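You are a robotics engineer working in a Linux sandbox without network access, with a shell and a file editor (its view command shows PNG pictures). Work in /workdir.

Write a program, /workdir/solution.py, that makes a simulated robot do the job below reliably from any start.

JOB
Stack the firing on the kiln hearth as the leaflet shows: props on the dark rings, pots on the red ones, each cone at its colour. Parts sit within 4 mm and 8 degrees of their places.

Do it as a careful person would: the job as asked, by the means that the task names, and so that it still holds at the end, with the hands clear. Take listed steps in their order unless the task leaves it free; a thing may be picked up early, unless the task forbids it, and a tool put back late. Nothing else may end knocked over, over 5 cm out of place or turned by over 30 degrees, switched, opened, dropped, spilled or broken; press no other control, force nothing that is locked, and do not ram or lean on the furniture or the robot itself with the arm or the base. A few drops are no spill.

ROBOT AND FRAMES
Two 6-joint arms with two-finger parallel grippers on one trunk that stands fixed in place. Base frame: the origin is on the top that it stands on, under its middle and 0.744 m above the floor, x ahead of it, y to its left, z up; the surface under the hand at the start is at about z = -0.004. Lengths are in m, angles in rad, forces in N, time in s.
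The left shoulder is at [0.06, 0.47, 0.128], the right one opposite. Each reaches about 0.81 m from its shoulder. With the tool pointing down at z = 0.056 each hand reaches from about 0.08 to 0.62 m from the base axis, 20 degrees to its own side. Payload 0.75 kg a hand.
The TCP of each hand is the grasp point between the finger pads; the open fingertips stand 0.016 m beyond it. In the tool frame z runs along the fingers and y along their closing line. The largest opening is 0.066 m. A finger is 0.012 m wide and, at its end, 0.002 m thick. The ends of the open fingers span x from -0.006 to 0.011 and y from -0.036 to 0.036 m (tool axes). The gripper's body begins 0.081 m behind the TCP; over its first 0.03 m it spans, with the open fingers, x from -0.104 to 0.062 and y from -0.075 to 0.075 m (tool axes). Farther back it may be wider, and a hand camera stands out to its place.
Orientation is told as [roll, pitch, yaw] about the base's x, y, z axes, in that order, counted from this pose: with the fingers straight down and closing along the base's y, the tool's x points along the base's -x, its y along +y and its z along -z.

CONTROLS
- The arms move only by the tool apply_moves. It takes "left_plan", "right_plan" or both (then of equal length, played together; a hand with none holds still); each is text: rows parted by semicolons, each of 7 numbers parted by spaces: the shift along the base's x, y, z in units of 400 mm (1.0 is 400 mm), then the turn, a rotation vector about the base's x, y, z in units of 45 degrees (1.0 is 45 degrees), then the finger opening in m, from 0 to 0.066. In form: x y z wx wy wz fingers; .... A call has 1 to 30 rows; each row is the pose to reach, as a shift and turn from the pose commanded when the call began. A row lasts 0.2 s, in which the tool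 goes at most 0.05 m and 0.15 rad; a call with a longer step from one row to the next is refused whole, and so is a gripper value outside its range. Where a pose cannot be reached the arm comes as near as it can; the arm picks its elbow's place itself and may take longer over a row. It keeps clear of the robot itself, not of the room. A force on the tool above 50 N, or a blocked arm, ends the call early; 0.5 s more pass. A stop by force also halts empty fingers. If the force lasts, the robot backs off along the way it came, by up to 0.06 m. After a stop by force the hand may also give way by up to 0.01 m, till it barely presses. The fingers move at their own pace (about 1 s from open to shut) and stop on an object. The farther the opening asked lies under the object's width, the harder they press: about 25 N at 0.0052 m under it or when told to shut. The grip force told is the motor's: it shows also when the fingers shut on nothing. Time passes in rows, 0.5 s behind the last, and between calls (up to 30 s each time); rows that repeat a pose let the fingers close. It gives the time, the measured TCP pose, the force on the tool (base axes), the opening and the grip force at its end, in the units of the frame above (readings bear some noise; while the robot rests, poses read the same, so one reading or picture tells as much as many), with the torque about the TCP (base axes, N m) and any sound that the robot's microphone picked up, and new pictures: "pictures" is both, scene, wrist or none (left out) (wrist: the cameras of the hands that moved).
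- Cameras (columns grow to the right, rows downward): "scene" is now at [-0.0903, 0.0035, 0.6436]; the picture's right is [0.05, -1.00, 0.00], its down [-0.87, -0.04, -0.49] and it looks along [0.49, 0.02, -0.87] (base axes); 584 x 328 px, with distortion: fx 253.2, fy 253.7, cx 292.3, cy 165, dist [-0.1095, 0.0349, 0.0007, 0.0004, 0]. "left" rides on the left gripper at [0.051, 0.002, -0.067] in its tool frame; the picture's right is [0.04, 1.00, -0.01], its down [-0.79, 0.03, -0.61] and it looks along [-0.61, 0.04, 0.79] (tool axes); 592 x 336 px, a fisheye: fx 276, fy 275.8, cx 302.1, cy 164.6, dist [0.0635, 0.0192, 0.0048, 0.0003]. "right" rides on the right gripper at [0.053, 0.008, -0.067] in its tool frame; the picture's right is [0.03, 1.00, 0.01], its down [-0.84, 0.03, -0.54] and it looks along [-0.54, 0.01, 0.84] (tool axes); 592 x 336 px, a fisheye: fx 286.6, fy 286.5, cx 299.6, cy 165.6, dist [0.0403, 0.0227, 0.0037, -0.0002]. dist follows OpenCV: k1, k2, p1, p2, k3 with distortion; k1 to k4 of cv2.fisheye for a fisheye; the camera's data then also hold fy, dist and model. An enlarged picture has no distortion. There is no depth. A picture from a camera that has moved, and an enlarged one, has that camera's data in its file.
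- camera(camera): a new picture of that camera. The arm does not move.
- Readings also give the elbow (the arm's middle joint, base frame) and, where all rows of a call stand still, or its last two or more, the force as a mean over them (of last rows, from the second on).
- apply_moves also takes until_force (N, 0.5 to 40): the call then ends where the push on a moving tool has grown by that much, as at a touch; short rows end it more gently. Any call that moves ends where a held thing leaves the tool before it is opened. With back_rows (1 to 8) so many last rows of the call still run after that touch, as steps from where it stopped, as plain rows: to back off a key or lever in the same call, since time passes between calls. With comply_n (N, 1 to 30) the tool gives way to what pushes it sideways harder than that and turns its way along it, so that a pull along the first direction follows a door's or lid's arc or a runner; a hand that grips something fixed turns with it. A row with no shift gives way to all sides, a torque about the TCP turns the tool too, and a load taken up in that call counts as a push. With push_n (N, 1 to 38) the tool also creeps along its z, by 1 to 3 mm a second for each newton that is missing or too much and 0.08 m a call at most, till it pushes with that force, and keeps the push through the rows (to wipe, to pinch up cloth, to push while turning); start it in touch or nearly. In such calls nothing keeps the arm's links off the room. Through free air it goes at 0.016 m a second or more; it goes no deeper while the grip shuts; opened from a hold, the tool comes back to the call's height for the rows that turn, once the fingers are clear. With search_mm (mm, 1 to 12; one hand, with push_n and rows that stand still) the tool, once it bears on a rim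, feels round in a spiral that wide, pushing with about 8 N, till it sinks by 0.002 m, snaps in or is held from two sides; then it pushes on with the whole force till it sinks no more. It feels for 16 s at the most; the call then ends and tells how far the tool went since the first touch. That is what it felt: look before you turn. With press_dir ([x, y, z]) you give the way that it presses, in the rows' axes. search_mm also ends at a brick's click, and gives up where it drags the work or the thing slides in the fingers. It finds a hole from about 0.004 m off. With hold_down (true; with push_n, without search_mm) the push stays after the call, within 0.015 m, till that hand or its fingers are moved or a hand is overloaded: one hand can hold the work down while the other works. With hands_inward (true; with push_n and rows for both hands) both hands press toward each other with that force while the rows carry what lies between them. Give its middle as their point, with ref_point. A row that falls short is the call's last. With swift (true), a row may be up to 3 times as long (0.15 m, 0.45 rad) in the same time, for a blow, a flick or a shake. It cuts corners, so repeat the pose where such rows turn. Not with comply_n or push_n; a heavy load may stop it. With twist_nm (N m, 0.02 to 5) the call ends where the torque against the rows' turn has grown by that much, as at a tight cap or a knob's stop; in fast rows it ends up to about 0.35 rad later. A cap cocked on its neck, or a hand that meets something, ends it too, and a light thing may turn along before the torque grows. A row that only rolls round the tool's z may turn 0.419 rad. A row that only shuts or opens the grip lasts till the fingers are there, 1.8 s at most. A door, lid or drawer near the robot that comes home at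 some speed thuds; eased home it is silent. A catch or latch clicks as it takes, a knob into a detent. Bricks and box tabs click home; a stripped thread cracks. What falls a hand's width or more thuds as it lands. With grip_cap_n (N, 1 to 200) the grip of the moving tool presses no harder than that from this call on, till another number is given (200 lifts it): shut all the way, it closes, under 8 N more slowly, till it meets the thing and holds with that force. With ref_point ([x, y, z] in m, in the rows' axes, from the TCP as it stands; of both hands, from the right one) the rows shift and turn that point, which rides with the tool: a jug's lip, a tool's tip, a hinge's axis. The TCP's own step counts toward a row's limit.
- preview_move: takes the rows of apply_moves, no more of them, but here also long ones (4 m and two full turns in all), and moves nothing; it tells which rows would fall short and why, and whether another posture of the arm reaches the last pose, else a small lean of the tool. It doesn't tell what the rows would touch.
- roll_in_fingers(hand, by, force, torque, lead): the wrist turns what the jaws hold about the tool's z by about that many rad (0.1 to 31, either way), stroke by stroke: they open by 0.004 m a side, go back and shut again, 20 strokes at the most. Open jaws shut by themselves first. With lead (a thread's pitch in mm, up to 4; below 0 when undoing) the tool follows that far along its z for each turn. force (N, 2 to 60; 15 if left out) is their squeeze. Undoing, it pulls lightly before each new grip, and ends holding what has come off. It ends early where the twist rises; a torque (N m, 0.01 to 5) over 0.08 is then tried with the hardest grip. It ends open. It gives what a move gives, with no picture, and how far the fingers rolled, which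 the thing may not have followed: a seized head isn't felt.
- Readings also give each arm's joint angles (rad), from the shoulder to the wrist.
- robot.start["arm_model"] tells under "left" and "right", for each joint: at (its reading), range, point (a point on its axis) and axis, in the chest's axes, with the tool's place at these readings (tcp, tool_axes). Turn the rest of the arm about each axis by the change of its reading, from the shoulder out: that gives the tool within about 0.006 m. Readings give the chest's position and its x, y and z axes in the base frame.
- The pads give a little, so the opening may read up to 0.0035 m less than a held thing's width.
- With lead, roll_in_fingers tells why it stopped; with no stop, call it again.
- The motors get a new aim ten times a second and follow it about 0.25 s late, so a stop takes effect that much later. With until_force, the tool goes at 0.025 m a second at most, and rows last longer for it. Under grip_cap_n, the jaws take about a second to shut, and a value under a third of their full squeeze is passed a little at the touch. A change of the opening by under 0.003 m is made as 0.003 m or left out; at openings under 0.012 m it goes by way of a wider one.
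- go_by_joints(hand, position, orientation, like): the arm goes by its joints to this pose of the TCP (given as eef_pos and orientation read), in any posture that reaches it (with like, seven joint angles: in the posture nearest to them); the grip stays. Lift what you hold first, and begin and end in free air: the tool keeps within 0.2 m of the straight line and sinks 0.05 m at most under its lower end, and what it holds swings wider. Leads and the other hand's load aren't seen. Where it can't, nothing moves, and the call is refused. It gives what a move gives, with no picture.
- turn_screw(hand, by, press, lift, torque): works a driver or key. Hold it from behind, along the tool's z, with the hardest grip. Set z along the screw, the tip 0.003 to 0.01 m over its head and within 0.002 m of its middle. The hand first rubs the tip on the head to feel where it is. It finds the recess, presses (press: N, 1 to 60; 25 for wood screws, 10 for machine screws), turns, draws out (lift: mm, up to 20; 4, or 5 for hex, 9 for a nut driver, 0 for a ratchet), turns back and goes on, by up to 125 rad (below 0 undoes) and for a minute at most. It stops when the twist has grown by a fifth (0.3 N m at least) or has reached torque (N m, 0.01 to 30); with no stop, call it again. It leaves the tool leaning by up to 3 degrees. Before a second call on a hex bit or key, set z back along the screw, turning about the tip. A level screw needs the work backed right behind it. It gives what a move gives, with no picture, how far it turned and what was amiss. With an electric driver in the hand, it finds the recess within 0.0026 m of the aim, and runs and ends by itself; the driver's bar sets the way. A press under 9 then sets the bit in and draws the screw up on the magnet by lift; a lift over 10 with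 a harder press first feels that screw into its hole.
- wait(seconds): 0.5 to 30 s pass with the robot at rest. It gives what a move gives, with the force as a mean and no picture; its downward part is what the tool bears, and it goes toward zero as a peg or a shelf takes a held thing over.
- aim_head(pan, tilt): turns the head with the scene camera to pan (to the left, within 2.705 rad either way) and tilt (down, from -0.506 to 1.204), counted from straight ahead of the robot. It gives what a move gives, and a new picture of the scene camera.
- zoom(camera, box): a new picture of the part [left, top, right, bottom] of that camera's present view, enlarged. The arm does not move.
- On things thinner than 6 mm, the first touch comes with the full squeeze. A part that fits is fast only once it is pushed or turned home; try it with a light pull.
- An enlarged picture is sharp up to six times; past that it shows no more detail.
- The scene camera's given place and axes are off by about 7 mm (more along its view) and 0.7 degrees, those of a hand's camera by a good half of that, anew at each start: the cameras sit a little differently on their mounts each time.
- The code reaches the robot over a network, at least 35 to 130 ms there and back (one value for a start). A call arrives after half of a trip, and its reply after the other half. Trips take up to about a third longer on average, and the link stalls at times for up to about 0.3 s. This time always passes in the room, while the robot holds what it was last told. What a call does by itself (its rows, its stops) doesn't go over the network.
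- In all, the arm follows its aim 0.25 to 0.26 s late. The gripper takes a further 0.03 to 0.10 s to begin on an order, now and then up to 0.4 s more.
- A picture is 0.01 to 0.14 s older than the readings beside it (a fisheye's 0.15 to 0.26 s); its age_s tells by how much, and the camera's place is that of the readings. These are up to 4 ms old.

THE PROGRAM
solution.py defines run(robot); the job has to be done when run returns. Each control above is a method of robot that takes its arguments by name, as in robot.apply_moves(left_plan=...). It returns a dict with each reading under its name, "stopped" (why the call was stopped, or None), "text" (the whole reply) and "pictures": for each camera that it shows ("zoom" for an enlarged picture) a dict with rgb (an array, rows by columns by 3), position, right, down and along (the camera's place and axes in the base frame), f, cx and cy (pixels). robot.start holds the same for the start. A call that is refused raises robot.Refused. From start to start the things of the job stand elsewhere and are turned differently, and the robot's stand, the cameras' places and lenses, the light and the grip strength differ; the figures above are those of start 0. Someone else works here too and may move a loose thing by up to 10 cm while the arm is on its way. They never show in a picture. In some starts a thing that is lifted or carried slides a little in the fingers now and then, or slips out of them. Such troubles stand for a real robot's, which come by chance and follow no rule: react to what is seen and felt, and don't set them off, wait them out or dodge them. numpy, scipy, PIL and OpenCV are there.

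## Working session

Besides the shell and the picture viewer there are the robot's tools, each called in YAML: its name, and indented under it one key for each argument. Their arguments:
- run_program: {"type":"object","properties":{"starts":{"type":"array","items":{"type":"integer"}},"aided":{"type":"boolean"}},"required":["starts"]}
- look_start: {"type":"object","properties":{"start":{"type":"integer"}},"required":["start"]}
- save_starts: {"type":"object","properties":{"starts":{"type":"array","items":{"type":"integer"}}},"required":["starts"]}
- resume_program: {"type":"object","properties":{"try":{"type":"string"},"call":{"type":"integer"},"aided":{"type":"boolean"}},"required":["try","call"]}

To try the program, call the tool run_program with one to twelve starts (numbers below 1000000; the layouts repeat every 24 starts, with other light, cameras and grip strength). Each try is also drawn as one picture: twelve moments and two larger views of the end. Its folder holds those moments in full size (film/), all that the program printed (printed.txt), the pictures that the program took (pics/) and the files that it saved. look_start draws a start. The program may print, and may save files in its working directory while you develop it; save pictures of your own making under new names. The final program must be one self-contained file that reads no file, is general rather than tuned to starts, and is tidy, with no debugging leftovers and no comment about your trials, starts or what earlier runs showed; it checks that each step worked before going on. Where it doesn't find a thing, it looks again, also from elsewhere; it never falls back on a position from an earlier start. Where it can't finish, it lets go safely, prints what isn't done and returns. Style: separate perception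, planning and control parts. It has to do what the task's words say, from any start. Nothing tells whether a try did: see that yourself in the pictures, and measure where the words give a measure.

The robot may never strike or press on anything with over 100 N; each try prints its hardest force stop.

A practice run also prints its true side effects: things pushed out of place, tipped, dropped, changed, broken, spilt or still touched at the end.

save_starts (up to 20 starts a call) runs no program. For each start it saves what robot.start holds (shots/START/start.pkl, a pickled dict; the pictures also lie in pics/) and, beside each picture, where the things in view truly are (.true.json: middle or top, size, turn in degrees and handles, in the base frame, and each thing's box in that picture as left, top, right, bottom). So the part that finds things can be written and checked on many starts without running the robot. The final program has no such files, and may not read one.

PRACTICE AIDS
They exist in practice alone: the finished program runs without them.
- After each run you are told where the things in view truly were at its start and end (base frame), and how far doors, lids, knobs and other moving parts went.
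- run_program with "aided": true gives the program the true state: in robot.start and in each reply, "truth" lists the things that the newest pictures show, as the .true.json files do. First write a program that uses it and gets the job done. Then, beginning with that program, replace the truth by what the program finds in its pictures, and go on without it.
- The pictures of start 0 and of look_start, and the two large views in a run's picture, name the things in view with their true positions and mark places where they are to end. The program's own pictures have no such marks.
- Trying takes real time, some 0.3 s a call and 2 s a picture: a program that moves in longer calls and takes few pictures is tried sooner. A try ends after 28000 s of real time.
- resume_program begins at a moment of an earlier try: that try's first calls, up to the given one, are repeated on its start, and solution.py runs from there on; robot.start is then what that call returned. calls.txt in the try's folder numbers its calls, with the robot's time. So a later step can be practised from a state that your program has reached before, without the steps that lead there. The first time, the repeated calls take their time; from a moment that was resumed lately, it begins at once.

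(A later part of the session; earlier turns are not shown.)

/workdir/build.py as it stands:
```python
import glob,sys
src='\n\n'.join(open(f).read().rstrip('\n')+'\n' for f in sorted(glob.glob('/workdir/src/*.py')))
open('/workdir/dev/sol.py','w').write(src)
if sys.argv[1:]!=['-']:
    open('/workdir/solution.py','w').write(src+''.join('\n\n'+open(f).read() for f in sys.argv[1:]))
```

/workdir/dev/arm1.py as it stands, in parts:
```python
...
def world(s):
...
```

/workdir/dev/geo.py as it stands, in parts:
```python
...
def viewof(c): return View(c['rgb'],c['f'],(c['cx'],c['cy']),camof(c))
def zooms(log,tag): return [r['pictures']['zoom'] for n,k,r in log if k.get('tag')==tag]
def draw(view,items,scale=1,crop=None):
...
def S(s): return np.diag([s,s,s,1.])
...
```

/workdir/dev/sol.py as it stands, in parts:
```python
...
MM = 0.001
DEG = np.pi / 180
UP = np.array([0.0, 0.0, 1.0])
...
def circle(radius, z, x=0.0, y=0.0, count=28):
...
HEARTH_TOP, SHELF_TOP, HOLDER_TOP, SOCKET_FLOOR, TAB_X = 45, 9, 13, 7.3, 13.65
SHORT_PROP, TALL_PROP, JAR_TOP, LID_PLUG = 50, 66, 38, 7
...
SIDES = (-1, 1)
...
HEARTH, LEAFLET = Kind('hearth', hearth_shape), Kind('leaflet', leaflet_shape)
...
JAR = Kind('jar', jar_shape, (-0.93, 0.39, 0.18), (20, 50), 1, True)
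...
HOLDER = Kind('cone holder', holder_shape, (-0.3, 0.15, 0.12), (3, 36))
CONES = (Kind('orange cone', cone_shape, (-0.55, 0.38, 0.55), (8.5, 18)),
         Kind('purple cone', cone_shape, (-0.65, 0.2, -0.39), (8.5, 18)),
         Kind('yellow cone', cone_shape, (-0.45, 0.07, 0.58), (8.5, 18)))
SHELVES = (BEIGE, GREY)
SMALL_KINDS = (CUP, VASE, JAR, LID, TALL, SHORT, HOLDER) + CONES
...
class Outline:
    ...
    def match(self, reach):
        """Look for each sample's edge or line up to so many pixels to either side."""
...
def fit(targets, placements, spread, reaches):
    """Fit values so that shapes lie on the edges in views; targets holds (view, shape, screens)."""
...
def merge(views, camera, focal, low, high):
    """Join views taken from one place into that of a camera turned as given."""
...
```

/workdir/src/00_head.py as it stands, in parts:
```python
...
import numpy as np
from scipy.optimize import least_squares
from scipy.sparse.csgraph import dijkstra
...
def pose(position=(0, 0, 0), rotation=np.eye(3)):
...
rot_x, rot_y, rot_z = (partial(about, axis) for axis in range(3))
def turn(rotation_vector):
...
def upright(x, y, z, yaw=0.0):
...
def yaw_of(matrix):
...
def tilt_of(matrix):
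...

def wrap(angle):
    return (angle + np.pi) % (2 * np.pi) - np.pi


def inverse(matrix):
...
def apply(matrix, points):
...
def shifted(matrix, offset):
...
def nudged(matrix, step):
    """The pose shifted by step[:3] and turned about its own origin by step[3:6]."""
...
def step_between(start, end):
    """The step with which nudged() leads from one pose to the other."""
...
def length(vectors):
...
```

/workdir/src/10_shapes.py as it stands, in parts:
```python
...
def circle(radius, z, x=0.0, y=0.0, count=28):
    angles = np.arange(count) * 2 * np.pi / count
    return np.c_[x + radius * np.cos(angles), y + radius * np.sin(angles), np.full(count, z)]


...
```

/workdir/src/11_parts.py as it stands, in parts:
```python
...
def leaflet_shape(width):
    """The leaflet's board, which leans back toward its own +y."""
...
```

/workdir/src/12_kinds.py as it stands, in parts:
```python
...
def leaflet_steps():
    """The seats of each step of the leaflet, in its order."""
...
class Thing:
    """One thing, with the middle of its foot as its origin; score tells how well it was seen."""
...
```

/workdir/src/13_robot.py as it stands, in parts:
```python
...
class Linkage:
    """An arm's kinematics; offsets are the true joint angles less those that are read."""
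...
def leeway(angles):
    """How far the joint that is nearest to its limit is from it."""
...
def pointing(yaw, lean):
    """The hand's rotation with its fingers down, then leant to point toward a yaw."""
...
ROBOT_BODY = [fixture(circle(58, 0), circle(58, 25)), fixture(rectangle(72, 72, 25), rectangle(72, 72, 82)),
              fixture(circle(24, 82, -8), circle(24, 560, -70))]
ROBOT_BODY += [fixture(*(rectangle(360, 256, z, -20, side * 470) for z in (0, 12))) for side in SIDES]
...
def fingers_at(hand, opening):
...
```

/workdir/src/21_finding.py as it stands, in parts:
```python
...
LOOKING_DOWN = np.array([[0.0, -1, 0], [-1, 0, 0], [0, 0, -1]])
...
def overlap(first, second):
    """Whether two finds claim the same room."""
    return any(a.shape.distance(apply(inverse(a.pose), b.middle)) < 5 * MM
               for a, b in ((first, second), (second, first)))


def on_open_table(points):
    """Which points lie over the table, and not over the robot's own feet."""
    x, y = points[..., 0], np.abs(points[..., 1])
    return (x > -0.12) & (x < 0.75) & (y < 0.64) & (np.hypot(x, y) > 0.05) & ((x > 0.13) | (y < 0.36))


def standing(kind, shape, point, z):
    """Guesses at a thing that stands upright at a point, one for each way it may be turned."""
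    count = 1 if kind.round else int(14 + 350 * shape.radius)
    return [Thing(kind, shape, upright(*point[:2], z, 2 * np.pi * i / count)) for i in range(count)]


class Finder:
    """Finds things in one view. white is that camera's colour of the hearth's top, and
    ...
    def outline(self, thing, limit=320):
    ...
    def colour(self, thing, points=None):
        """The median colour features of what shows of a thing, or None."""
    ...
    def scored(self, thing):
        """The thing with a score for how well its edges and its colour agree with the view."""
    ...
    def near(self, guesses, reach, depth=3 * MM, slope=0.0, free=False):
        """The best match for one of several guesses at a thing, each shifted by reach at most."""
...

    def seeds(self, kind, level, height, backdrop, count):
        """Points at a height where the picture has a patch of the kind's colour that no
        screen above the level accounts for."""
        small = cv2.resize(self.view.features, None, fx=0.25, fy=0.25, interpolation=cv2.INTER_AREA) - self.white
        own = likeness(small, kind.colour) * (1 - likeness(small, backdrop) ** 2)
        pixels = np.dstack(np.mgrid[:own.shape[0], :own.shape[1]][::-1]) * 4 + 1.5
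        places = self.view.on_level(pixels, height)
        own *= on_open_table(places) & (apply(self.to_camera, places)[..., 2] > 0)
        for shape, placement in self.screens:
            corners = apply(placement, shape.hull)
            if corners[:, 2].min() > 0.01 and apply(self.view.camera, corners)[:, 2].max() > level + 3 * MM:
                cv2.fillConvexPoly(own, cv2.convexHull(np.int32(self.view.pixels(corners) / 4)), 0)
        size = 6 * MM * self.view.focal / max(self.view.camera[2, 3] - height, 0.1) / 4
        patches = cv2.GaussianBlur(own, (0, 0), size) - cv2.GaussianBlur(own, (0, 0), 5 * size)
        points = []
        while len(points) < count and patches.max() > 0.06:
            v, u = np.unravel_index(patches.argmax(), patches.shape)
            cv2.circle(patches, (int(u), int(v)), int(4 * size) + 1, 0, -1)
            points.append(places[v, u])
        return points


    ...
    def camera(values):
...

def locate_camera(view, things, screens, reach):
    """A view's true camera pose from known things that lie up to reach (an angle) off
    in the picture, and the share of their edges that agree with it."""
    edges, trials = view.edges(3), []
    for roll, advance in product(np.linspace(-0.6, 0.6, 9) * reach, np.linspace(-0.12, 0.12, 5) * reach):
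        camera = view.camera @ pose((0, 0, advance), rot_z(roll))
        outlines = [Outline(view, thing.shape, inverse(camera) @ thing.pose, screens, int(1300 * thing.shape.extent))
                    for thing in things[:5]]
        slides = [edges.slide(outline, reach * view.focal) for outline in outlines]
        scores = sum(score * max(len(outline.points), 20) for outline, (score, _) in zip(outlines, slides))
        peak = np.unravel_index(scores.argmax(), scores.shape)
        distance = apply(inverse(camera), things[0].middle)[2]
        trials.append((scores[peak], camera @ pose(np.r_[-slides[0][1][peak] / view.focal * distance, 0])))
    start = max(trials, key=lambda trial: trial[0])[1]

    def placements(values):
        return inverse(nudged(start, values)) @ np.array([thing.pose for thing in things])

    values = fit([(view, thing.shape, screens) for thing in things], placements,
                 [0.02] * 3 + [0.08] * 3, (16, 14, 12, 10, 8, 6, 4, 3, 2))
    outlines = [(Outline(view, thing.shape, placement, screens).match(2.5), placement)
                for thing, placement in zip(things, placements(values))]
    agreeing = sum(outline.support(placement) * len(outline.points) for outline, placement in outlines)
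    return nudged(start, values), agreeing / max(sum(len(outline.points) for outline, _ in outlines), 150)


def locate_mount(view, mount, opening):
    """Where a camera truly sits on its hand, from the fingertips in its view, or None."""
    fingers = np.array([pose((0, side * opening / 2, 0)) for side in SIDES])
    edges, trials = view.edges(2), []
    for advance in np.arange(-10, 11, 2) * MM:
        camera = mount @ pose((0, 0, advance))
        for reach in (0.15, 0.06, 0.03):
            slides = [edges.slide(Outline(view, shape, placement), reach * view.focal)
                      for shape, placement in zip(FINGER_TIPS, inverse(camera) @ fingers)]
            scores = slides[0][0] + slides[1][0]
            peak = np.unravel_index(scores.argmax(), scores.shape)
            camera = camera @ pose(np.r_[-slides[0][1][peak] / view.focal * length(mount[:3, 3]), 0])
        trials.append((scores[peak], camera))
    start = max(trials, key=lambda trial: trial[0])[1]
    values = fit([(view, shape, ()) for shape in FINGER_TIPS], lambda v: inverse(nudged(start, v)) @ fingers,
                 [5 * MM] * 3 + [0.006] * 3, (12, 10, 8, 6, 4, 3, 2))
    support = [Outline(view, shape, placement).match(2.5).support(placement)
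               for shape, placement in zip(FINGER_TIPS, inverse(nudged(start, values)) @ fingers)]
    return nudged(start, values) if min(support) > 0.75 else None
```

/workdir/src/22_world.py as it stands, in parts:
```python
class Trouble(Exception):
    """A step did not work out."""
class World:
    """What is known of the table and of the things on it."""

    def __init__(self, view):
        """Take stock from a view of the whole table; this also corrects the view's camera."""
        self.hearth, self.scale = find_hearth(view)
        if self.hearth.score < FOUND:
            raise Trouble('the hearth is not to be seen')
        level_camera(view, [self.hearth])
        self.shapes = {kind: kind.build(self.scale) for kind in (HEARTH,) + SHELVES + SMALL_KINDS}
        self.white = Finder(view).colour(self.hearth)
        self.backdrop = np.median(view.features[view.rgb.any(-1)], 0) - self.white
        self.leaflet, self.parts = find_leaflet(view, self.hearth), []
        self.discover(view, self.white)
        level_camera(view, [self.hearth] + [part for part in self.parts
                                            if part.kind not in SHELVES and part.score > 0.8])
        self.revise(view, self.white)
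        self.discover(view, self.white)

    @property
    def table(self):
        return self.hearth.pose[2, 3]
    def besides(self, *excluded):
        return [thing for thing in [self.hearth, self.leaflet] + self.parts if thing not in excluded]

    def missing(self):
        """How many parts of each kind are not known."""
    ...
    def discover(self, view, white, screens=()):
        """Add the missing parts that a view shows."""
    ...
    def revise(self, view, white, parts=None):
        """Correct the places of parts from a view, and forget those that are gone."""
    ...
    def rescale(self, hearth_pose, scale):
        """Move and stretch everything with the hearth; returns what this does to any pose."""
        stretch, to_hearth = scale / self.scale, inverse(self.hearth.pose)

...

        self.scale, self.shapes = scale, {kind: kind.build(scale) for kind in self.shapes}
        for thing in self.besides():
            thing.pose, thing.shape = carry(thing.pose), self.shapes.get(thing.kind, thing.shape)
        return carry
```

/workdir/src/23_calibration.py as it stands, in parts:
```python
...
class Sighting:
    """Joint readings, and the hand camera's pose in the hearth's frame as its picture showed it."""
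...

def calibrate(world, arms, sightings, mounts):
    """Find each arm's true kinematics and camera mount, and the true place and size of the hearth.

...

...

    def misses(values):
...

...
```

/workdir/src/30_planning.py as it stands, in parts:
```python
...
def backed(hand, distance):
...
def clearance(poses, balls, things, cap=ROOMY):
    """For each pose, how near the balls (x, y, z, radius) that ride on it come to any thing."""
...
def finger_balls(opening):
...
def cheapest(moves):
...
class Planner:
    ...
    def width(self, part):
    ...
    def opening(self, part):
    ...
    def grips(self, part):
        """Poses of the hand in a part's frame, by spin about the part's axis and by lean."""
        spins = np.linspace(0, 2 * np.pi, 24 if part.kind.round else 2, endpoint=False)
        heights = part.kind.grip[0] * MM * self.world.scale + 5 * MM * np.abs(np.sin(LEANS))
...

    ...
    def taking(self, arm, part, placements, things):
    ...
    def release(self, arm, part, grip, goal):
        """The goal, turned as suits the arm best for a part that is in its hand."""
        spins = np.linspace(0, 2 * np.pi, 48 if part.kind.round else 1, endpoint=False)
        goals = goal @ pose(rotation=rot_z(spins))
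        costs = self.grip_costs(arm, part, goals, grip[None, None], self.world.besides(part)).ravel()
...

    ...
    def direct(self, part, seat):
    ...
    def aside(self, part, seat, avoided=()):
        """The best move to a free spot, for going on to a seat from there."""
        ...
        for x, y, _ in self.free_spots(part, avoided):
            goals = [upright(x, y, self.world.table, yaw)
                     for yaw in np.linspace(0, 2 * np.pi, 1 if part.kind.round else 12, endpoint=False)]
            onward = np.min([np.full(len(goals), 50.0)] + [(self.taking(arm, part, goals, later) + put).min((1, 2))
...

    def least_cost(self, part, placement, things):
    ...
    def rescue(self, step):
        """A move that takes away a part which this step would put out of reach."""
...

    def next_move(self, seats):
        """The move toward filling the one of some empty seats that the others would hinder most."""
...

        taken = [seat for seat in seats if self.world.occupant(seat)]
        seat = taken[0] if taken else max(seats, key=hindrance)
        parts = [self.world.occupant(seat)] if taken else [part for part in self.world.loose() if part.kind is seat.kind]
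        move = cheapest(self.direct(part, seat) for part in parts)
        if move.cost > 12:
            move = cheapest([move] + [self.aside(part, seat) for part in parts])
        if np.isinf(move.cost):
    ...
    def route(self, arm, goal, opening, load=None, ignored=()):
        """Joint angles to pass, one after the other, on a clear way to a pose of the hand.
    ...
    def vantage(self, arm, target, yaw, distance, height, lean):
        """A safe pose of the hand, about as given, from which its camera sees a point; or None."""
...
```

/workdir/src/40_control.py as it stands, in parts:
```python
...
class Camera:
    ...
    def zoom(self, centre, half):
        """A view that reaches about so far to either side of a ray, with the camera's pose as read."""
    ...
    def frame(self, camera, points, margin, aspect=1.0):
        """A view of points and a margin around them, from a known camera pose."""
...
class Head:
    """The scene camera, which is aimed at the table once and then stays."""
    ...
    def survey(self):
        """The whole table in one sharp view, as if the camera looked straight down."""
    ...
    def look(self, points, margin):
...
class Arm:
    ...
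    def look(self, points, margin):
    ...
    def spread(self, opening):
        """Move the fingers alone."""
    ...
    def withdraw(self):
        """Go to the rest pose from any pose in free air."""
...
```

```bash
cd /workdir; python3 - <<'E'
p='src/22_world.py'; s=open(p).read()
s=s.replace('''        self.discover(view, self.white)

    @property''','''        self.discover(view, self.white)
        self.steps = leaflet_steps()
        self.seats = [seat for step in self.steps for seat in step]
        self.rack = [replace(part, pose=upright(*apply(part.pose, (0, side * 0.03, 0))[:2], self.table + 5 * MM,
                                                yaw_of(part.pose)))
                     for part in self.parts if part.kind in SHELVES for side in SIDES]

    @property''')
s=s.replace('''[self.hearth, self.leaflet] + self.parts if thing not in excluded]
''','''[self.hearth, self.leaflet] + self.parts + ROBOT_BODY if thing not in excluded]

    def base(self, seat):
        """The thing that bears a seat, or will do so."""
        return self.hearth if seat.base is None else self.occupant(seat.base) or self.phantom(seat.base)

    def goal(self, seat):
        return self.base(seat).pose @ pose(np.array(seat.offset) * MM * self.scale)

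    def phantom(self, seat):
        return Thing(seat.kind, self.shapes[seat.kind], self.goal(seat))

    def occupant(self, seat):
        """The part of the right kind that is at or about a seat, or None."""
        place = self.goal(seat)[:3, 3]
        return next((part for part in self.parts
                     if part.kind is seat.kind and length(part.pose[:3, 3] - place) < 0.03), None)

    def misfit(self, seat):
        """By how far, and by what angle, the part at a seat is off."""
        part = self.occupant(seat)
        if part is None:
            return np.inf, np.inf
        step = step_between(self.goal(seat), part.pose)
        return length(step[:3]), tilt_of(part.pose) if part.kind.round else length(step[3:])

    def loose(self):
        seated = [self.occupant(seat) for seat in self.seats]
        return [part for part in self.parts if part not in seated]

    def seat_for(self, part):
        return next(seat for seat in self.seats if seat.kind is part.kind and self.occupant(seat) in (None, part))

    def to_come(self, seat):
        """What will have been added to the stack by the time of a seat's step."""
        return [self.phantom(other) for other in self.seats[:self.seats.index(seat)]
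                if other.kind is not seat.kind and not self.occupant(other)]
''')
s=s.replace("        for thing in self.besides():\n            thing.pose, thing.shape","        for thing in self.besides(*ROBOT_BODY) + self.rack:\n            thing.pose, thing.shape")
open(p,'w').write(s)
p='src/21_finding.py'; s=open(p).read()
s=s.replace('''    return any(a.shape.distance(apply(inverse(a.pose), b.middle)) < 5 * MM
''','''    return any(a.shape.distance(apply(inverse(a.pose) @ b.pose, [b.shape.middle, 7 * MM * UP])).min() < 5 * MM
''')
s=s.replace('''    """Which points lie over the table, and not over the robot's own feet."""
    x, y = points[..., 0], np.abs(points[..., 1])
    return (x > -0.12) & (x < 0.75) & (y < 0.64) & (np.hypot(x, y) > 0.05) & ((x > 0.13) | (y < 0.36))
''','''    """Which points lie over the table, between the arms or ahead of them."""
    x, y = points[..., 0], np.abs(points[..., 1])
    return (x > -0.12) & (x < 0.75) & (y < 0.64) & ((x > 0.13) | (y < 0.36))
''')
s=s.replace('''    def seeds(self''','''    def displacement(self, things, pivot, reach, shift, spin):
        """How things, taken as one, seem moved about a point; and how well they then fit."""
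        def motion(values):
            return nudged(pose(pivot), values) @ pose(-pivot)

        reaches = np.geomspace(max(reach * self.view.focal / length(pivot - self.view.camera[:3, 3]), 3), 2, 5)
        values = fit([(self.view, thing.shape, self.screens) for thing in things],
                     lambda v: self.to_camera @ motion(v) @ np.array([thing.pose for thing in things]),
                     [shift] * 3 + [0.004, 0.004, spin], reaches)
        return motion(values), self.scored(replace(things[0], pose=motion(values) @ things[0].pose)).score

    def seeds(self''')
open(p,'w').write(s)
E
cat > src/50_job.py <<'E'
# ======================================================================================
# The job
# ======================================================================================

# Where the left hand looks at the hearth from: yaw, distance, height and lean.
VANTAGES = [(-2.0, 0.3, 0.2, 0.3), (-1.6, 0.12, 0.17, -0.1), (-1.2, 0.3, 0.16, 0.55), (-0.6, 0.1, 0.15, 0.0),
            (0.1, 0.12, 0.16, 0.2), (-0.3, 0.15, 0.25, 0.5), (-2.7, 0.05, 0.24, -0.15)]


def outline_points(things):
    return np.concatenate([apply(thing.pose, thing.shape.hull) for thing in things])


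class Job:
    def __init__(self, robot):
        self.robot, self.world = robot, None
        self.arms = [Arm(robot, 'left', 1), Arm(robot, 'right', -1)]

    def prepare(self):
        for arm in self.arms:
            arm.withdraw()
        self.head = Head(self.robot)
        view = self.head.survey()
        self.world = World(view)
        self.planner = Planner(self.world, self.arms)
        sightings, mounts = {}, {}
        for arm in self.arms:
            sightings[arm], mounts[arm] = self.sight(arm)
        models, hearth, scale = calibrate(self.world, self.arms, sightings, mounts)
        for arm, model in zip(self.arms, models):
            arm.linkage, arm.mount = model
        self.head.pose = self.world.rescale(hearth, scale)(view.camera @ inverse(self.head.downward))

    def sight(self, arm):
        """Look at the hearth from several sides with a hand's camera."""
        hearth, sightings, mounts, whites = self.world.hearth, [], [], []
        for yaw, *stance in VANTAGES:
            hand = self.planner.vantage(arm, hearth.middle, arm.side * yaw, *stance)
            if hand is None:
                continue
            self.travel(arm, hand)
            view = arm.camera.zoom((0, -0.1), 1.0)
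            fingers = fingers_at(inverse(arm.mount), arm.gap)
            view.camera, support = locate_camera(view, [hearth] + self.world.parts,
                                                 [(finger.shape, finger.pose) for finger in fingers], 0.22)
            mounts.append(locate_mount(view, arm.mount, arm.gap))
            if support > 0.5:
                sightings.append(Sighting(arm.angles, inverse(hearth.pose) @ view.camera))
                whites.append(Finder(view, screens=fingers_at(view.camera @ inverse(arm.mount), arm.gap)).colour(hearth))
        self.travel(arm, arm.rest)
        if len(sightings) < 3:
            raise Trouble(f'the {arm.name} camera does not make out the hearth')
        arm.white = np.median([white for white in whites if white is not None], 0)
        return sightings, [mount for mount in mounts if mount is not None]

    def travel(self, arm, hand, part=None, grip=None):
        load = None if part is None else apply(inverse(grip), np.r_[part.shape.hull[::1 + len(part.shape.hull) // 40], part.shape.skin])
        for angles in self.planner.route(arm, hand, max(arm.opening, arm.gap), load, [part]):
            arm.glide(angles)

    def hand_finder(self, arm, points, margin, *sought):
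        screens = self.world.besides(*sought) + fingers_at(arm.hand, arm.gap)
        return Finder(arm.look(points, margin), arm.white, screens)

    def check_hold(self, arm, part):
        if not -5 * MM < arm.gap - self.planner.width(part) < 4 * MM:
            raise Trouble(f'the {part.kind.name} is not in the fingers')

    def pick(self, arm, part, grip):
        """Take a part up; returns the hand's pose in its frame."""
        arm.opening = self.planner.opening(part)
        self.travel(arm, backed(part.pose @ grip, STAND_OFF))
        seen = part
        for distance, reach in ((0.4 * STAND_OFF, 0.012), (0, 0.004)):
            finder = self.hand_finder(arm, outline_points([seen]), 0.02, part)
            seen = finder.near([seen], reach, 1.5 * MM, 0.005)
            if seen.score < 0.5:
                raise Trouble(f'the {part.kind.name} is not where it was')
            arm.reach(backed(seen.pose @ grip, distance), MM + distance / 20)
        held = inverse(arm.hand) @ seen.pose
        arm.spread(0)
        self.check_hold(arm, part)
        held[1, 3] = 0
        arm.reach(shifted(arm.hand, HOVER * UP), 3 * MM)
        self.check_hold(arm, part)
        return inverse(held)

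    def inspect(self, arm, part, grip, goal, base):
        """Look at a held part over its goal; returns the grip and the goal as they are seen."""
        part.pose = arm.hand @ inverse(grip)
        points = outline_points([part, replace(part, pose=goal)] + ([base] if base and base.kind in SMALL_KINDS else []))
        finder = self.hand_finder(arm, points, 0.025, part)
        seen = finder.near([part], 6 * MM, MM, 0.05, free=True)
        if seen.score < 0.5:
            raise Trouble(f'the {part.kind.name} is not to be seen in the fingers')
        part.pose = seen.pose
        if base:
            finder = Finder(finder.view, None, self.world.besides(base) + fingers_at(arm.hand, arm.gap))
            motion, _ = finder.displacement([base], goal[:3, 3], 3 * MM, MM, 0.01)
            goal = motion @ goal
        return inverse(seen.pose) @ arm.hand, goal

    def place(self, arm, part, grip, goal, base):
        depth = {HOLDER: HOLDER_TOP - SOCKET_FLOOR, JAR: LID_PLUG}.get(base and base.kind, 0) * MM * self.world.scale
        tolerance = 0.4 * MM if part.kind in CONES and base else 0.8 * MM if base else 3 * MM
        goal = self.planner.release(arm, part, grip, goal)
        self.travel(arm, shifted(goal @ grip, HOVER * UP), part, grip)
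        for attempt in range(5):
            self.check_hold(arm, part)
            grip, aim = self.inspect(arm, part, grip, goal, base)
            if attempt and length(part.pose[:2, 3] - aim[:2, 3]) < tolerance * (1 + attempt / 3):
                arm.glide(arm.linkage.angles(shifted(aim @ grip, -1.5 * MM * UP)), 0.1, free=False)
                if arm.hand[2, 3] - (aim @ grip)[2, 3] < 2.5 * MM:
                    break
            arm.reach(shifted(aim @ grip, (depth + 3 * MM) * UP), tolerance, 7)
        else:
            raise Trouble(f'the {part.kind.name} does not go into its place')
        part.pose = goal
        arm.spread(self.planner.opening(part))
        hand = arm.hand
        for distance in (0.3 * STAND_OFF, STAND_OFF):
            arm.glide(arm.linkage.angles(backed(hand, distance)), 0.4)

    def carry_out(self, move):
        grip = self.pick(move.arm, move.part, move.grip)
        self.place(move.arm, move.part, grip, move.goal, move.seat and self.world.base(move.seat))
        self.travel(move.arm, move.arm.rest)

    def review(self, parts):
        view = self.head.look(outline_points(parts), 0.03)
        self.world.revise(view, self.world.white, parts)

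    def unfilled(self, step):
        return [seat for seat in step if (np.array(self.world.misfit(seat)) > (2.8 * MM, 5 * DEG)).any()]

    def stack(self):
        for step in self.world.steps:
            for _ in range(6 + 3 * len(step)):
                seats = self.unfilled(step)
                if not seats:
                    break
                move = self.planner.rescue(seats) or self.planner.next_move(seats)
                self.carry_out(move)
                self.review([move.part])
            else:
                raise Trouble(f'the {step[0].kind.name} would not stay in its place')


def run(robot):
    job = Job(robot)
    job.prepare()
    job.stack()
E
cat > dev/debug.py <<'E'
# ---- development hooks (not part of the final program) ----
import pickle as _pk, time as _tm, traceback as _tb
np.set_printoptions(precision=2, suppress=True, linewidth=220)
class _D: job = None; n = 0; t = 0; notes = None; log = None; truth = None; k = 0; replay = False; pic = 0
def note(*a):
    print('[%d t%.0f c%.0f]' % (_D.n, _D.t, _tm.process_time()), *a, file=_D.notes, flush=True)
def _strip(r):
    r = dict(r); r['pictures'] = {c: {k: v for k, v in p.items() if k != 'rgb'} for c, p in (r.get('pictures') or {}).items()}; return r
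def _snap():
    j = _D.job; w = j and j.world
    if not w: return None
    return dict(scale=w.scale, white=w.white, backdrop=w.backdrop, hearth=w.hearth.pose, leaflet=(w.leaflet.shape.half[0] * 2000, w.leaflet.pose),
                parts=[(p.kind.name, p.pose, p.score) for p in w.parts], rack=[(p.kind.name, p.pose) for p in w.rack], head=j.head.pose,
                arms=[dict(shoulder=a.linkage.shoulder, offsets=a.linkage.offsets, mount=a.mount, white=a.white, state=_strip(a.state)) for a in j.arms])
class _Rec:
    def __init__(s, r): s.r = r; s.start = r.start; s.Refused = r.Refused; _pk.dump((0, 'start', {}, _strip(r.start), None), _D.log)
    def __getattr__(s, name):
        def call(**k):
            _D.n += 1; r = getattr(s.r, name)(**k); _D.t = r.get('t', _D.t)
            if r.get('truth'): _D.truth = r['truth']
            if name == 'zoom': _D.pic = _D.n
            _pk.dump((_D.n, name, k, _strip(r), _snap() if name == 'zoom' else None), _D.log); _D.log.flush()
            extra = [l for l in r['text'].split('\n') if name != 'zoom' and name != 'camera' and not l.startswith(('t:', 'left_', 'right_', 'chest', 'head'))]
            if r.get('stopped') or extra: note('  !!', r.get('stopped'), str(extra)[:200])
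            return r
        return call
def _hook(owner, name, after=None, before=None):
    glob = isinstance(owner, dict); f = owner[name] if glob else getattr(owner, name)
    def g(*a, **k):
        b = before(*a, **k) if before else None
        r = f(*a, **k)
        if after: after(r, b, *a, **k)
        return r
    if glob: owner[name] = g
    else: setattr(owner, name, g)
def _st(a, b): s = step_between(a, b); return '%s %s' % ((s[:3] * 1000).round(1), (s[3:] / DEG).round(1))
def _draw(f, things):
    v = f.view
    if v.size[0] > 700: return
    if not hasattr(v, 'im'): v.im = v.rgb[..., ::-1].copy()
    for t in things:
        o = f.outline(t).match(2.5); m = np.abs(o.misses(f.to_camera @ t.pose))
        for p, e, w in zip(o.expected, m, o.weights): cv2.circle(v.im, tuple(np.round(p * 16).astype(int)), 10, (0, 255, 0) if e < 1.5 and w > 0.3 else (0, 0, 255), -1, cv2.LINE_AA, 4)
    cv2.putText(v.im, str(_D.pic), (5, 20), 0, 0.7, (255, 255, 0), 2); cv2.imwrite('o%04d.jpg' % _D.pic, v.im, [1, 88])
def _pp(T): return '%s yaw %.0f tilt %.0f' % ((T[:3, 3] * 1000).round(1), yaw_of(T) / DEG, tilt_of(T) / DEG)
_hook(Finder, 'near', lambda r, b, f, g, *a, **k: f.view.size[0] < 700 and (note('  near', r.kind.name, '%.2f' % r.score, _st(g[0].pose, r.pose)), _draw(f, [r])))
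_hook(Finder, 'displacement', lambda r, b, f, th, pv, *a, **k: (note('  base', th[0].kind.name, '%.2f' % r[1], _st(pose(pv), r[0] @ pose(pv))), _draw(f, [replace(t, pose=r[0] @ t.pose) for t in th])))
_hook(globals(), 'locate_camera', lambda r, b, v, *a: note('  cam %.2f' % r[1], _st(v.camera, r[0])))
_hook(globals(), 'locate_mount', lambda r, b, v, m, o: note('  mount', None if r is None else (apply(inverse(r), PINCH) - apply(inverse(m), PINCH)) * 1000))
def _cal(r, b, w, arms, S, M):
    note('calibrated scale %.4f -> %.4f' % (w.scale, r[2]), 'hearth', _pp(r[1]))
    for a, (l, m) in zip(arms, r[0]):
        e = np.array([step_between(l.hand(s.angles), r[1] @ pose(s.camera[:3, 3] * r[2] / w.scale, s.camera[:3, :3]) @ inverse(m)) for s in S[a]]) * 1000
        note(' ', a.name, len(e), 'off', l.offsets * 1000, 'base', _st(a.nominal.shoulder, l.shoulder), 'pinch', (apply(inverse(m), PINCH) - apply(inverse(a.mount), PINCH)) * 1000, 'res', length(e[:, :3]).round(1), length(e[:, 3:]).round(0))
_hook(globals(), 'calibrate', _cal)
_hook(Arm, 'glide', lambda r, b, a, goal, *x, **k: note('    glide %.0fmm' % (1000 * length(b[1][:3, 3] - a.linkage.hand(goal)[:3, 3])), ''.join('-+'[i] if m else '.' for i, m in zip(a.rising, np.abs(goal - b[0]) * LEVERS > 0.25 * MM)), ((a.angles - goal) * 1000).round(0), ((a.hand - a.linkage.hand(goal))[:3, 3] * 1000).round(1)), lambda a, *x, **k: (a.angles, a.hand))
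_hook(Arm, 'spread', lambda r, b, a, o: note('  spread %.1f -> %.1f force %.0f' % (o * 1000, a.gap * 1000, a.state[a.name + '_grip_force']), _st(b, a.hand)), lambda a, o: a.hand)
_hook(Job, 'carry_out', None, lambda j, m: note('MOVE', m.part.kind.name, m.arm.name, 'seat' if m.seat else 'ASIDE', 'cost %.1f' % m.cost, 'lean %.0f' % (np.arcsin(-m.grip[2, 0]) / DEG), 'from', _pp(m.part.pose), 'to', _pp(m.goal)))
_hook(Job, 'review', lambda r, b, j, parts: note('REVIEW', [(p.kind.name, p in j.world.parts, [_st(j.world.goal(s), p.pose) for s in j.world.seats if j.world.occupant(s) is p]) for p in parts]))
_hook(Job, '__init__', lambda r, b, j, robot: setattr(_D, 'job', j))
_hook(World, '__init__', lambda r, b, w, v: note('WORLD missing', [k.name for k in w.missing()]))
_hook(Trouble, '__init__', lambda r, b, t, m: note('TROUBLE', m))
_run = run
def run(robot):
    _D.notes = open('notes.txt', 'w'); _D.log = open('log.pkl', 'wb')
    try: _run(_Rec(robot))
    except Exception: note(_tb.format_exc()); print('CRASH', _tb.format_exc()[-300:])
    finally:
        _pk.dump((_D.n, 'end', {}, {}, _snap()), _D.log); _D.log.close(); note('END'); print('calls', _D.n, 'cpu %.0f' % _tm.process_time())
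E
cat > dev/dry.py <<'E'
"""Dry run of the planner on surveyed layouts, no robot."""
from geo import *; import sys,time,os
np.set_printoptions(precision=3,suppress=True,linewidth=200)
KINDS={k.name:k for k in SHELVES+SMALL_KINDS}
def world_of(d):
    w=World.__new__(World); w.scale=d['scale']; w.white=d['white']; w.backdrop=d['backdrop']; w.shapes={k:k.build(w.scale) for k in (HEARTH,)+SHELVES+SMALL_KINDS}
    w.hearth=Thing(HEARTH,w.shapes[HEARTH],d['hearth']); w.leaflet=Thing(LEAFLET,leaflet_shape(d['leaflet'][0]),d['leaflet'][1])
    w.parts=[Thing(KINDS[n],w.shapes[KINDS[n]],T,s) for n,T,s in d['parts']]; w.rack=[Thing(KINDS[n],w.shapes[KINDS[n]],T) for n,T in d['rack']]
    w.steps=leaflet_steps(); w.seats=[s for st in w.steps for s in st]; return w
def layout(s):
    f=f'/workdir/dev/world{s}.pkl'
    if not os.path.exists(f):
        log=pickle.load(open(f'/workdir/runs/007_start{s}/log.pkl','rb')); V=[viewof(c) for c in zooms(log,'tile')]
        c=V[0].camera[:3,3]; M=merge(V,pose(c,LOOKING_DOWN),750,np.array([c[1]-0.7,c[0]-0.85])/c[2],np.array([c[1]+0.66,c[0]+0.1])/c[2]); w=World(M); print(s,'missing',[k.name for k in w.missing()])
        pickle.dump(dict(scale=w.scale,white=w.white,backdrop=w.backdrop,hearth=w.hearth.pose,leaflet=(w.leaflet.shape.half[0]*2000,w.leaflet.pose),parts=[(p.kind.name,p.pose,p.score) for p in w.parts],rack=[(p.kind.name,p.pose) for p in w.rack]),open(f,'wb'))
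    return world_of(pickle.load(open(f,'rb')))
class Fake:
    def __init__(s,name,side): s.name=name; s.side=side; s.linkage=s.nominal=Linkage(pose((0.06,side*0.47,0.128))); s.hand=s.rest=pose((0.3,side*0.5,0.28),pointing(0,0)); s.opening=s.gap=0.066; s.n=[]
    @property
    def angles(s): return s.linkage.angles(s.hand)
    def glide(s,q,*a,**k): s.hand=s.linkage.hand(q); s.n.append(round(s.hand[2,3]*100))
def dry(w,verbose):
    j=Job.__new__(Job); j.world=w; j.arms=[Fake('left',1),Fake('right',-1)]; P=j.planner=Planner(w,j.arms); out=[]
    nv=[sum(P.vantage(a,w.hearth.middle,a.side*y,*st) is not None for y,*st in VANTAGES) for a in j.arms]
    try:
      for step in w.steps:
        for _ in range(14):
            seats=j.unfilled(step)
            if not seats: break
            t0=time.time(); m=P.rescue(seats) or P.next_move(seats); t1=time.time(); a=m.arm; a.n=[]; a.opening=a.gap=P.opening(m.part); out.append(m); p0=m.part.pose[:2,3]
            j.travel(a,backed(m.part.pose@m.grip,STAND_OFF)); a.hand=shifted(m.part.pose@m.grip,HOVER*UP); a.opening=a.gap=P.width(m.part); a.n.append('|')
            g=P.release(a,m.part,m.grip,m.goal); j.travel(a,shifted(g@m.grip,HOVER*UP),m.part,m.grip); m.part.pose=g; a.opening=P.opening(m.part); a.hand=backed(g@m.grip,STAND_OFF); a.n.append('|'); j.travel(a,a.rest)
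            if verbose: print('%-12s %-5s %-5s cost %5.1f lean %3.0f'%(m.part.kind.name,a.name,'seat' if m.seat else 'aside',m.cost,np.arcsin(-m.grip[2,0])/DEG),p0,g[:2,3],'%.1fs %.1fs'%(t1-t0,time.time()-t1),*a.n)
        else: raise Trouble('loop')
    except Trouble as t: print('TROUBLE',t,out and out[-1].part.kind.name)
    return nv,len(out),[(m.part.kind.name,round(m.cost)) for m in out if m.cost>(12 if m.seat else 22)]
if __name__=='__main__':
    for s in map(int,sys.argv[1:]): t=time.time(); print(s,*dry(layout(s),len(sys.argv)==2),'%.0fs'%(time.time()-t))
E
python3 build.py -; cd dev; python3 dry.py 0
```

```text
0 missing ['cup', 'tall prop', 'short prop', 'purple cone']
TROUBLE no short prop can be taken to its place []
0 [7, 7] 0 [] 14s
```

```bash
cd /workdir; ls runs/009_start0/film; python3 mont.py pics/m.png 2 0.6 $(ls runs/009_start0/film/* | tail -2)
```

```text
00_0s.png
01_27s.png
02_50s.png
03_76s.png
04_108s.png
05_140s.png
06_167s.png
07_211s.png
08_262s.png
09_328s.png
10_390s.png
11_469s.png
```

View /workdir/pics/m.png

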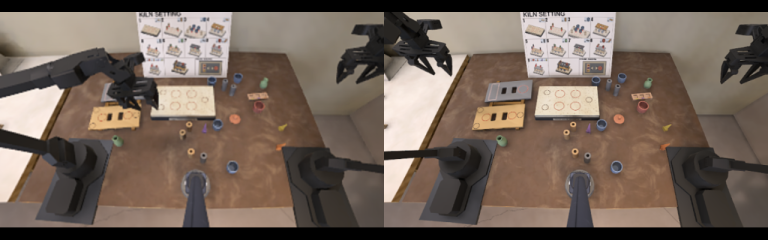

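```bash
cd /workdir; sed -i 's/fixture(circle(24, 82, -8), circle(24, 560, -70))/fixture(rectangle(44, 40, 82, -2), rectangle(100, 40, 380, -110))/' src/13_robot.py; python3 build.py -; cd dev; rm world0.pkl; python3 dry.py 0
```

```text
0 missing []
short prop   right seat  cost   3.5 lean   0 [0.186 0.056] [ 0.354 -0.031] 0.8s 0.1s 11 | 12 14 11 | 28
short prop   left  seat  cost   3.2 lean   0 [0.223 0.031] [0.387 0.162] 0.7s 0.1s 11 | 12 14 11 | 28
short prop   left  seat  cost   3.5 lean  10 [0.109 0.017] [0.304 0.159] 0.6s 0.1s 11 | 12 14 11 | 28
cup          right seat  cost   4.0 lean  10 [ 0.513 -0.196] [0.385 0.03 ] 0.8s 0.2s 10 | 12 13 10 | 28
cup          left  seat  cost   4.0 lean  10 [ 0.062 -0.136] [0.317 0.028] 0.7s 0.3s 10 | 9 26 10 | 28
cup          left  seat  cost   5.3 lean  10 [ 0.237 -0.086] [0.382 0.102] 0.6s 0.3s 10 | 16 16 10 | 28
cup          right seat  cost   8.7 lean  20 [ 0.481 -0.064] [0.314 0.099] 0.4s 0.2s 10 | 16 20 10 | 28
beige shelf  left  seat  cost   3.3 lean   0 [0.262 0.366] [0.35  0.065] 0.3s 0.1s 9 | 10 12 | 28
tall prop    right seat  cost   3.4 lean  10 [ 0.424 -0.162] [ 0.354 -0.031] 0.5s 0.1s 12 | 24 17 | 28
tall prop    left  seat  cost   3.6 lean   0 [ 0.09  -0.029] [0.387 0.162] 0.4s 0.2s 12 | 24 17 | 28
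tall prop    right seat  cost   8.2 lean  40 [ 0.455 -0.125] [0.304 0.159] 0.3s 0.3s 11 | 18 23 17 | 28
vase         left  seat  cost   4.7 lean -10 [0.145 0.318] [0.347 0.124] 0.4s 0.4s 10 | 21 21 15 | 28
vase         right seat  cost   4.2 lean -10 [ 0.483 -0.326] [0.352 0.005] 0.2s 0.4s 10 | 22 21 15 | 28
grey shelf   left  seat  cost   3.5 lean  10 [0.413 0.359] [0.35  0.065] 0.1s 0.2s 9 | 21 19 | 28
jar          right seat  cost   4.5 lean  20 [ 0.34  -0.276] [ 0.352 -0.005] 0.2s 0.1s 10 | 32 22 | 28
cone holder  right aside cost   6.5 lean   0 [ 0.412 -0.288] [0.135 0.06 ] 0.6s 1.2s 8 | 14 28 4 | 18 28
cone holder  left  seat  cost   3.2 lean   0 [0.135 0.06 ] [0.346 0.14 ] 0.1s 0.3s 18 8 | 28 21 | 28
lid          right seat  cost   4.6 lean  20 [ 0.28  -0.166] [ 0.352 -0.005] 0.1s 0.2s 9 | 29 25 | 28
orange cone  right aside cost  10.9 lean -10 [ 0.152 -0.337] [0.135 0.   ] 0.7s 0.2s 9 | 20 4 | 15 28
orange cone  left  seat  cost   3.5 lean  10 [0.135 0.   ] [0.378 0.141] 0.1s 0.4s 19 9 | 20 25 22 | 28
purple cone  right aside cost  53.4 lean -10 [ 0.218 -0.033] [ 0.135 -0.12 ] 0.8s 0.1s 19 9 | 14 4 | 12 28
purple cone  right aside cost  53.0 lean   0 [ 0.135 -0.12 ] [ 0.15 -0.06] 0.8s 0.0s 12 9 | 7 4 | 12 28
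purple cone  right aside cost  53.0 lean   0 [ 0.15 -0.06] [ 0.15 -0.06] 0.7s 0.0s 12 9 | 4 | 12 28
purple cone  right aside cost  53.0 lean   0 [ 0.15 -0.06] [ 0.15 -0.06] 0.8s 0.0s 12 9 | 4 | 12 28
purple cone  right aside cost  53.0 lean   0 [ 0.15 -0.06] [ 0.15 -0.06] 0.8s 0.0s 12 9 | 4 | 12 28
purple cone  right aside cost  53.0 lean   0 [ 0.15 -0.06] [ 0.15 -0.06] 0.8s 0.0s 12 9 | 4 | 12 28
purple cone  right aside cost  53.0 lean   0 [ 0.15 -0.06] [ 0.15 -0.06] 0.8s 0.0s 12 9 | 4 | 12 28
purple cone  right aside cost  53.0 lean   0 [ 0.15 -0.06] [ 0.15 -0.06] 0.8s 0.0s 12 9 | 4 | 12 28
purple cone  right aside cost  53.0 lean   0 [ 0.15 -0.06] [ 0.15 -0.06] 0.8s 0.0s 12 9 | 4 | 12 28
purple cone  right aside cost  53.0 lean   0 [ 0.15 -0.06] [ 0.15 -0.06] 0.8s 0.0s 12 9 | 4 | 12 28
purple cone  right aside cost  53.0 lean   0 [ 0.15 -0.06] [ 0.15 -0.06] 0.8s 0.0s 12 9 | 4 | 12 28
purple cone  right aside cost  53.0 lean   0 [ 0.15 -0.06] [ 0.15 -0.06] 0.7s 0.0s 12 9 | 4 | 12 28
TROUBLE loop purple cone
0 [7, 7] 32 [('purple cone', 53), ('purple cone', 53), ('purple cone', 53), ('purple cone', 53), ('purple cone', 53), ('purple cone', 53), ('purple cone', 53), ('purple cone', 53), ('purple cone', 53), ('purple cone', 53), ('purple cone', 53), ('purple cone', 53)] 39s
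```

```bash
cd /workdir/dev; cat > t5.py <<'E'
from dry import *
w=layout(0); a=Fake('left',1); P=Planner(w,[a]); seats=w.steps[-1]; ph=[w.phantom(s) for s in seats]
G=P.grips(ph[1]); H=(ph[1].pose@G).reshape(-1,4,4)
print(clearance(H,finger_balls(P.opening(ph[1])),[ph[0]])*1000)
print(clearance(H,finger_balls(P.opening(ph[1])),[ph[2]])*1000)
print(clearance(H,HAND_BALLS,[ph[0]])*1000)
print(leeway(a.linkage.angles(H)))
print(P.taking(a,ph[1],[ph[1].pose],[ph[0]]))
print(P.taking(a,ph[1],[ph[1].pose],w.to_come(seats[1])))
print(ph[1].shape.planes)
E
python3 t5.py
```

```text
[ 0.632 -2.471 -0.824 -1.088 -3.412 -1.137 -2.386 -0.07   0.785  0.972  0.878 -0.748 -0.387 -2.479 -1.193 -3.279 -0.795 -0.373 -1.464  0.974]
[ 0.632 -2.471 -0.824 -1.088 -3.412 -1.137 -2.386 -0.07   0.785  0.972  0.878 -0.748 -0.387 -2.479 -1.193 -3.279 -0.795 -0.373 -1.464  0.974]
[25. 25. 25. 25. 25. 25. 25. 25. 25. 25. 25. 25. 25. 25. 25. 25. 25. 25. 25. 25.]
[-0.211 -0.008  0.189  0.383  0.574  0.753  0.919  0.776  0.666  0.615  0.661  0.769  0.702  0.589  0.517  0.392  0.198  0.003 -0.197 -0.385]
[[[inf inf inf inf inf inf inf inf inf inf]
  [inf inf inf inf inf inf inf inf inf inf]]]
[[[inf inf inf inf inf inf inf inf inf inf]
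  [inf inf inf inf inf inf inf inf inf inf]]]
[[-1.    -0.    -0.    -0.008]
 [-0.953 -0.     0.304 -0.012]
 [-0.    -0.    -1.    -0.   ]
 [-0.    -0.     1.    -0.055]
 [ 0.19  -0.975  0.116 -0.009]
 [ 0.19   0.975  0.116 -0.009]
 [ 0.191 -0.982  0.    -0.008]
 [ 0.191  0.982  0.    -0.008]
 [ 0.496 -0.858  0.132 -0.011]
 [ 0.496  0.858  0.132 -0.011]
 [ 1.    -0.     0.01  -0.009]
 [ 1.     0.     0.    -0.008]]
```

```bash
cd /workdir; python3 - <<'E'
p='src/30_planning.py'; s=open(p).read()
s=s.replace("spins = np.linspace(0, 2 * np.pi, 24 if part.kind.round else 2, endpoint=False)","spins = np.pi / 2 + all_round(24 if part.kind.round else 2)")
s=s.replace("""        spins = np.linspace(0, 2 * np.pi, 48 if part.kind.round else 1, endpoint=False)
        goals = goal @ pose(rotation=rot_z(spins))""","""        goals = goal @ pose(rotation=rot_z(all_round(48 if part.kind.round else 1)))""")
s=s.replace("""            goals = [upright(x, y, self.world.table, yaw)
                     for yaw in np.linspace(0, 2 * np.pi, 1 if part.kind.round else 12, endpoint=False)]""","""            goals = upright(x, y, self.world.table, all_round(1 if part.kind.round else 12))""")
s=s.replace('''        move = cheapest(self.direct(part, seat) for part in parts)
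''','''        rivals = [seat] + [other for other in seats if other.kind is seat.kind and other is not seat]
        moves = [[self.direct(part, rival) for part in parts] for rival in rivals[:len(parts)]]
        if not moves:
            raise Trouble(f'no {seat.kind.name} is to be found')
        move = moves[0][linear_sum_assignment([[min(move.cost, 15) for move in row] for row in moves])[1][0]]
''')
s=s.replace("move = cheapest([move] + [self.aside(part, seat) for part in parts])","move = cheapest(moves[0] + [self.aside(part, seat) for part in parts])")
open(p,'w').write(s)
p='src/00_head.py'; s=open(p).read()
s=s.replace("import least_squares","import least_squares, linear_sum_assignment")
s=s.replace('''def wrap(angle):
    return (angle + np.pi) % (2 * np.pi) - np.pi
''','''def all_round(count):
    """So many angles, spread evenly over a full turn."""
    return np.arange(count) * 2 * np.pi / count
''')
open(p,'w').write(s)
p='src/10_shapes.py'; s=open(p).read()
s=s.replace("angles = np.arange(count) * 2 * np.pi / count","angles = all_round(count)")
open(p,'w').write(s)
p='src/21_finding.py'; s=open(p).read()
s=s.replace("upright(*point[:2], z, 2 * np.pi * i / count)) for i in range(count)]","upright(*point[:2], z, yaw)) for yaw in all_round(count)]")
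open(p,'w').write(s)
E
python3 build.py dev/debug.py; cd dev; python3 dry.py 0 | tail -14; python3 dry.py 1 2 3 4 5 6 7 8 10 11
```

```text
tall prop    left  seat  cost   3.6 lean   0 [ 0.09  -0.029] [0.387 0.162] 0.6s 0.2s 12 | 24 17 | 28
tall prop    right seat  cost   8.2 lean  40 [ 0.424 -0.162] [0.304 0.159] 0.3s 0.5s 11 | 32 17 | 28
vase         left  seat  cost   4.7 lean -10 [0.145 0.318] [0.347 0.124] 0.5s 0.4s 10 | 21 21 15 | 28
vase         right seat  cost   4.2 lean -10 [ 0.483 -0.326] [0.352 0.005] 0.2s 0.3s 10 | 22 21 15 | 28
grey shelf   left  seat  cost   3.5 lean   0 [0.413 0.359] [0.35  0.065] 0.1s 0.2s 9 | 21 19 | 28
jar          right seat  cost   4.5 lean  20 [ 0.34  -0.276] [ 0.352 -0.005] 0.2s 0.1s 10 | 32 22 | 28
cone holder  right aside cost   6.6 lean   0 [ 0.412 -0.288] [0.135 0.06 ] 0.7s 1.1s 8 | 14 20 4 | 18 28
cone holder  left  seat  cost   3.2 lean   0 [0.135 0.06 ] [0.346 0.14 ] 0.1s 0.3s 18 8 | 28 21 | 28
lid          right seat  cost   4.6 lean  20 [ 0.28  -0.166] [ 0.352 -0.005] 0.1s 0.2s 9 | 29 25 | 28
purple cone  right aside cost  14.1 lean  30 [ 0.218 -0.033] [0.15 0.12] 0.8s 0.2s 11 8 | 15 5 | 24 28
purple cone  left  seat  cost   3.5 lean   0 [0.15 0.12] [0.346 0.14 ] 0.0s 0.3s 15 9 | 28 22 | 28
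yellow cone  right aside cost   7.6 lean   0 [ 0.241 -0.368] [ 0.15 -0.06] 1.2s 0.2s 9 | 10 10 4 | 12 28
TROUBLE no orange cone can be taken to its place yellow cone
0 [7, 7] 21 [] 20s
1 missing []
1 [7, 7] 24 [] 38s
2 missing []
TROUBLE no yellow cone can be taken to its place purple cone
2 [7, 7] 22 [] 30s
3 missing []
3 [7, 7] 24 [] 36s
4 missing []
4 [6, 7] 22 [] 35s
5 missing []
5 [7, 7] 24 [] 36s
6 missing []
6 [7, 7] 24 [] 38s
7 missing []
7 [6, 7] 23 [] 38s
8 missing []
8 [7, 7] 23 [('grey shelf', 12)] 43s
10 missing []
10 [7, 7] 22 [] 33s
11 missing ['short prop']
TROUBLE no short prop is to be found short prop
11 [7, 7] 2 [] 14s
```

```bash
cd /workdir; python3 - <<'E'
p='src/30_planning.py'; s=open(p).read()
i=s.index("    def next_move"); j=s.index("        taken = [seat")
s=s[:i]+'''    def first_seat(self, seats):
        """The seat to fill first: the one left if the handiest is taken away again and again."""
        fixed, ghosts = self.world.besides(*self.world.loose()), {seat: self.world.phantom(seat) for seat in seats}
        while len(ghosts) > 1:
            del ghosts[min(ghosts, key=lambda seat: self.least_cost(
                ghosts[seat], ghosts[seat].pose, fixed + [ghosts[other] for other in ghosts if other is not seat]))]
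        return next(iter(ghosts))

    def next_move(self, seats):
        """The next move toward filling some seats."""
'''+s[j:]
s=s.replace("max(seats, key=hindrance)","self.first_seat(seats)")
open(p,'w').write(s)
E
python3 build.py dev/debug.py; cd dev; python3 t5.py | head -7; sed -i 's/^s=0/s=11/; s/TALL/SHORT/g' t4.py; python3 t4.py | tail -22
```

```text
[ 9.348  9.348  9.757 11.044 12.592 14.555 15.772 16.126 16.607 17.163 16.532 16.041 15.68  15.183 13.823 12.49  11.167 10.101  9.348  9.348]
[16.532 16.041 15.68  15.183 13.823 12.49  11.167 10.101  9.348  9.348  9.348  9.348  9.757 11.044 12.592 14.555 15.772 16.126 16.607 17.163]
[25.    25.    25.    25.    25.    25.    25.    25.    25.    25.    25.    25.    25.    25.    19.687 12.139 19.204 25.    25.    24.827]
[-0.034  0.111  0.265  0.421  0.575  0.714  0.837  0.907  0.846  0.828  0.843  0.902  0.843  0.721  0.582  0.428  0.271  0.117 -0.029 -0.135]
[[[  inf   inf   inf 3.638 2.812 2.54  2.793 3.497 4.511 5.537]
  [4.567 3.623 2.979 2.672 2.844 4.116   inf   inf   inf   inf]]]
[[[  inf   inf   inf 3.638 2.812 2.54  2.793 3.497 4.511 5.537]
 [ 0.34  0.61  0.03]
 [ 0.43  0.61  0.03]]
[ 0.25  0.44 -0.  ] 0.34768909215927124 [-0.36  0.12  0.26]
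[ 0.26  0.46 -0.  ] 0.4536435902118683 [-0.46  0.12  0.27]
[0.33 0.44 0.  ] 0.37103086709976196 [-0.37  0.12  0.29]
[0.67 0.62 0.  ] 0.32380646 [-1.03  0.13  0.06]
[ 0.65  0.6  -0.  ] 0.2908841 [-1.04  0.14  0.07]
[0.38 0.33 0.  ] 0.3720685541629791 [-1.1   0.19  0.31]
[ 0.35  0.46 -0.  ] 0.2652415335178375 [-0.61  0.17  0.29]
[0.24 0.6  0.  ] 0.24927817 [-0.81  0.12 -0.  ]
[ 0.32  0.43 -0.  ] 0.3459611237049103 [-0.37  0.12  0.29]
[0.38 0.37 0.  ] 0.20196447 [-0.98  0.14  0.  ]
[0.47 0.59 0.  ] 0.17602746 [-0.89  0.11 -0.  ]
[0.57 0.59 0.  ] 0.24768688 [-0.87  0.12  0.01]
[0.52 0.6  0.  ] 0.30192986130714417 [-1.01  0.14  0.13]
[ 0.4   0.46 -0.  ] 0.3599388599395752 [-0.89  0.19  0.28]
[ 0.14 -0.36 -0.  ] 0.97826087474823 [-0.52  0.16  0.24]
[ 0.5   0.59 -0.  ] 0.18796237 [-0.86  0.12  0.  ]
[0.38 0.59 0.  ] 0.19633648 [-0.83  0.12  0.01]
[0.57 0.59 0.  ] 0.24369906 [-0.87  0.12  0.  ]
[0.38 0.59 0.  ] 0.1943695 [-0.84  0.12  0.  ]
[0.41 0.59 0.  ] 0.18149486 [-0.82  0.11 -0.01]
```

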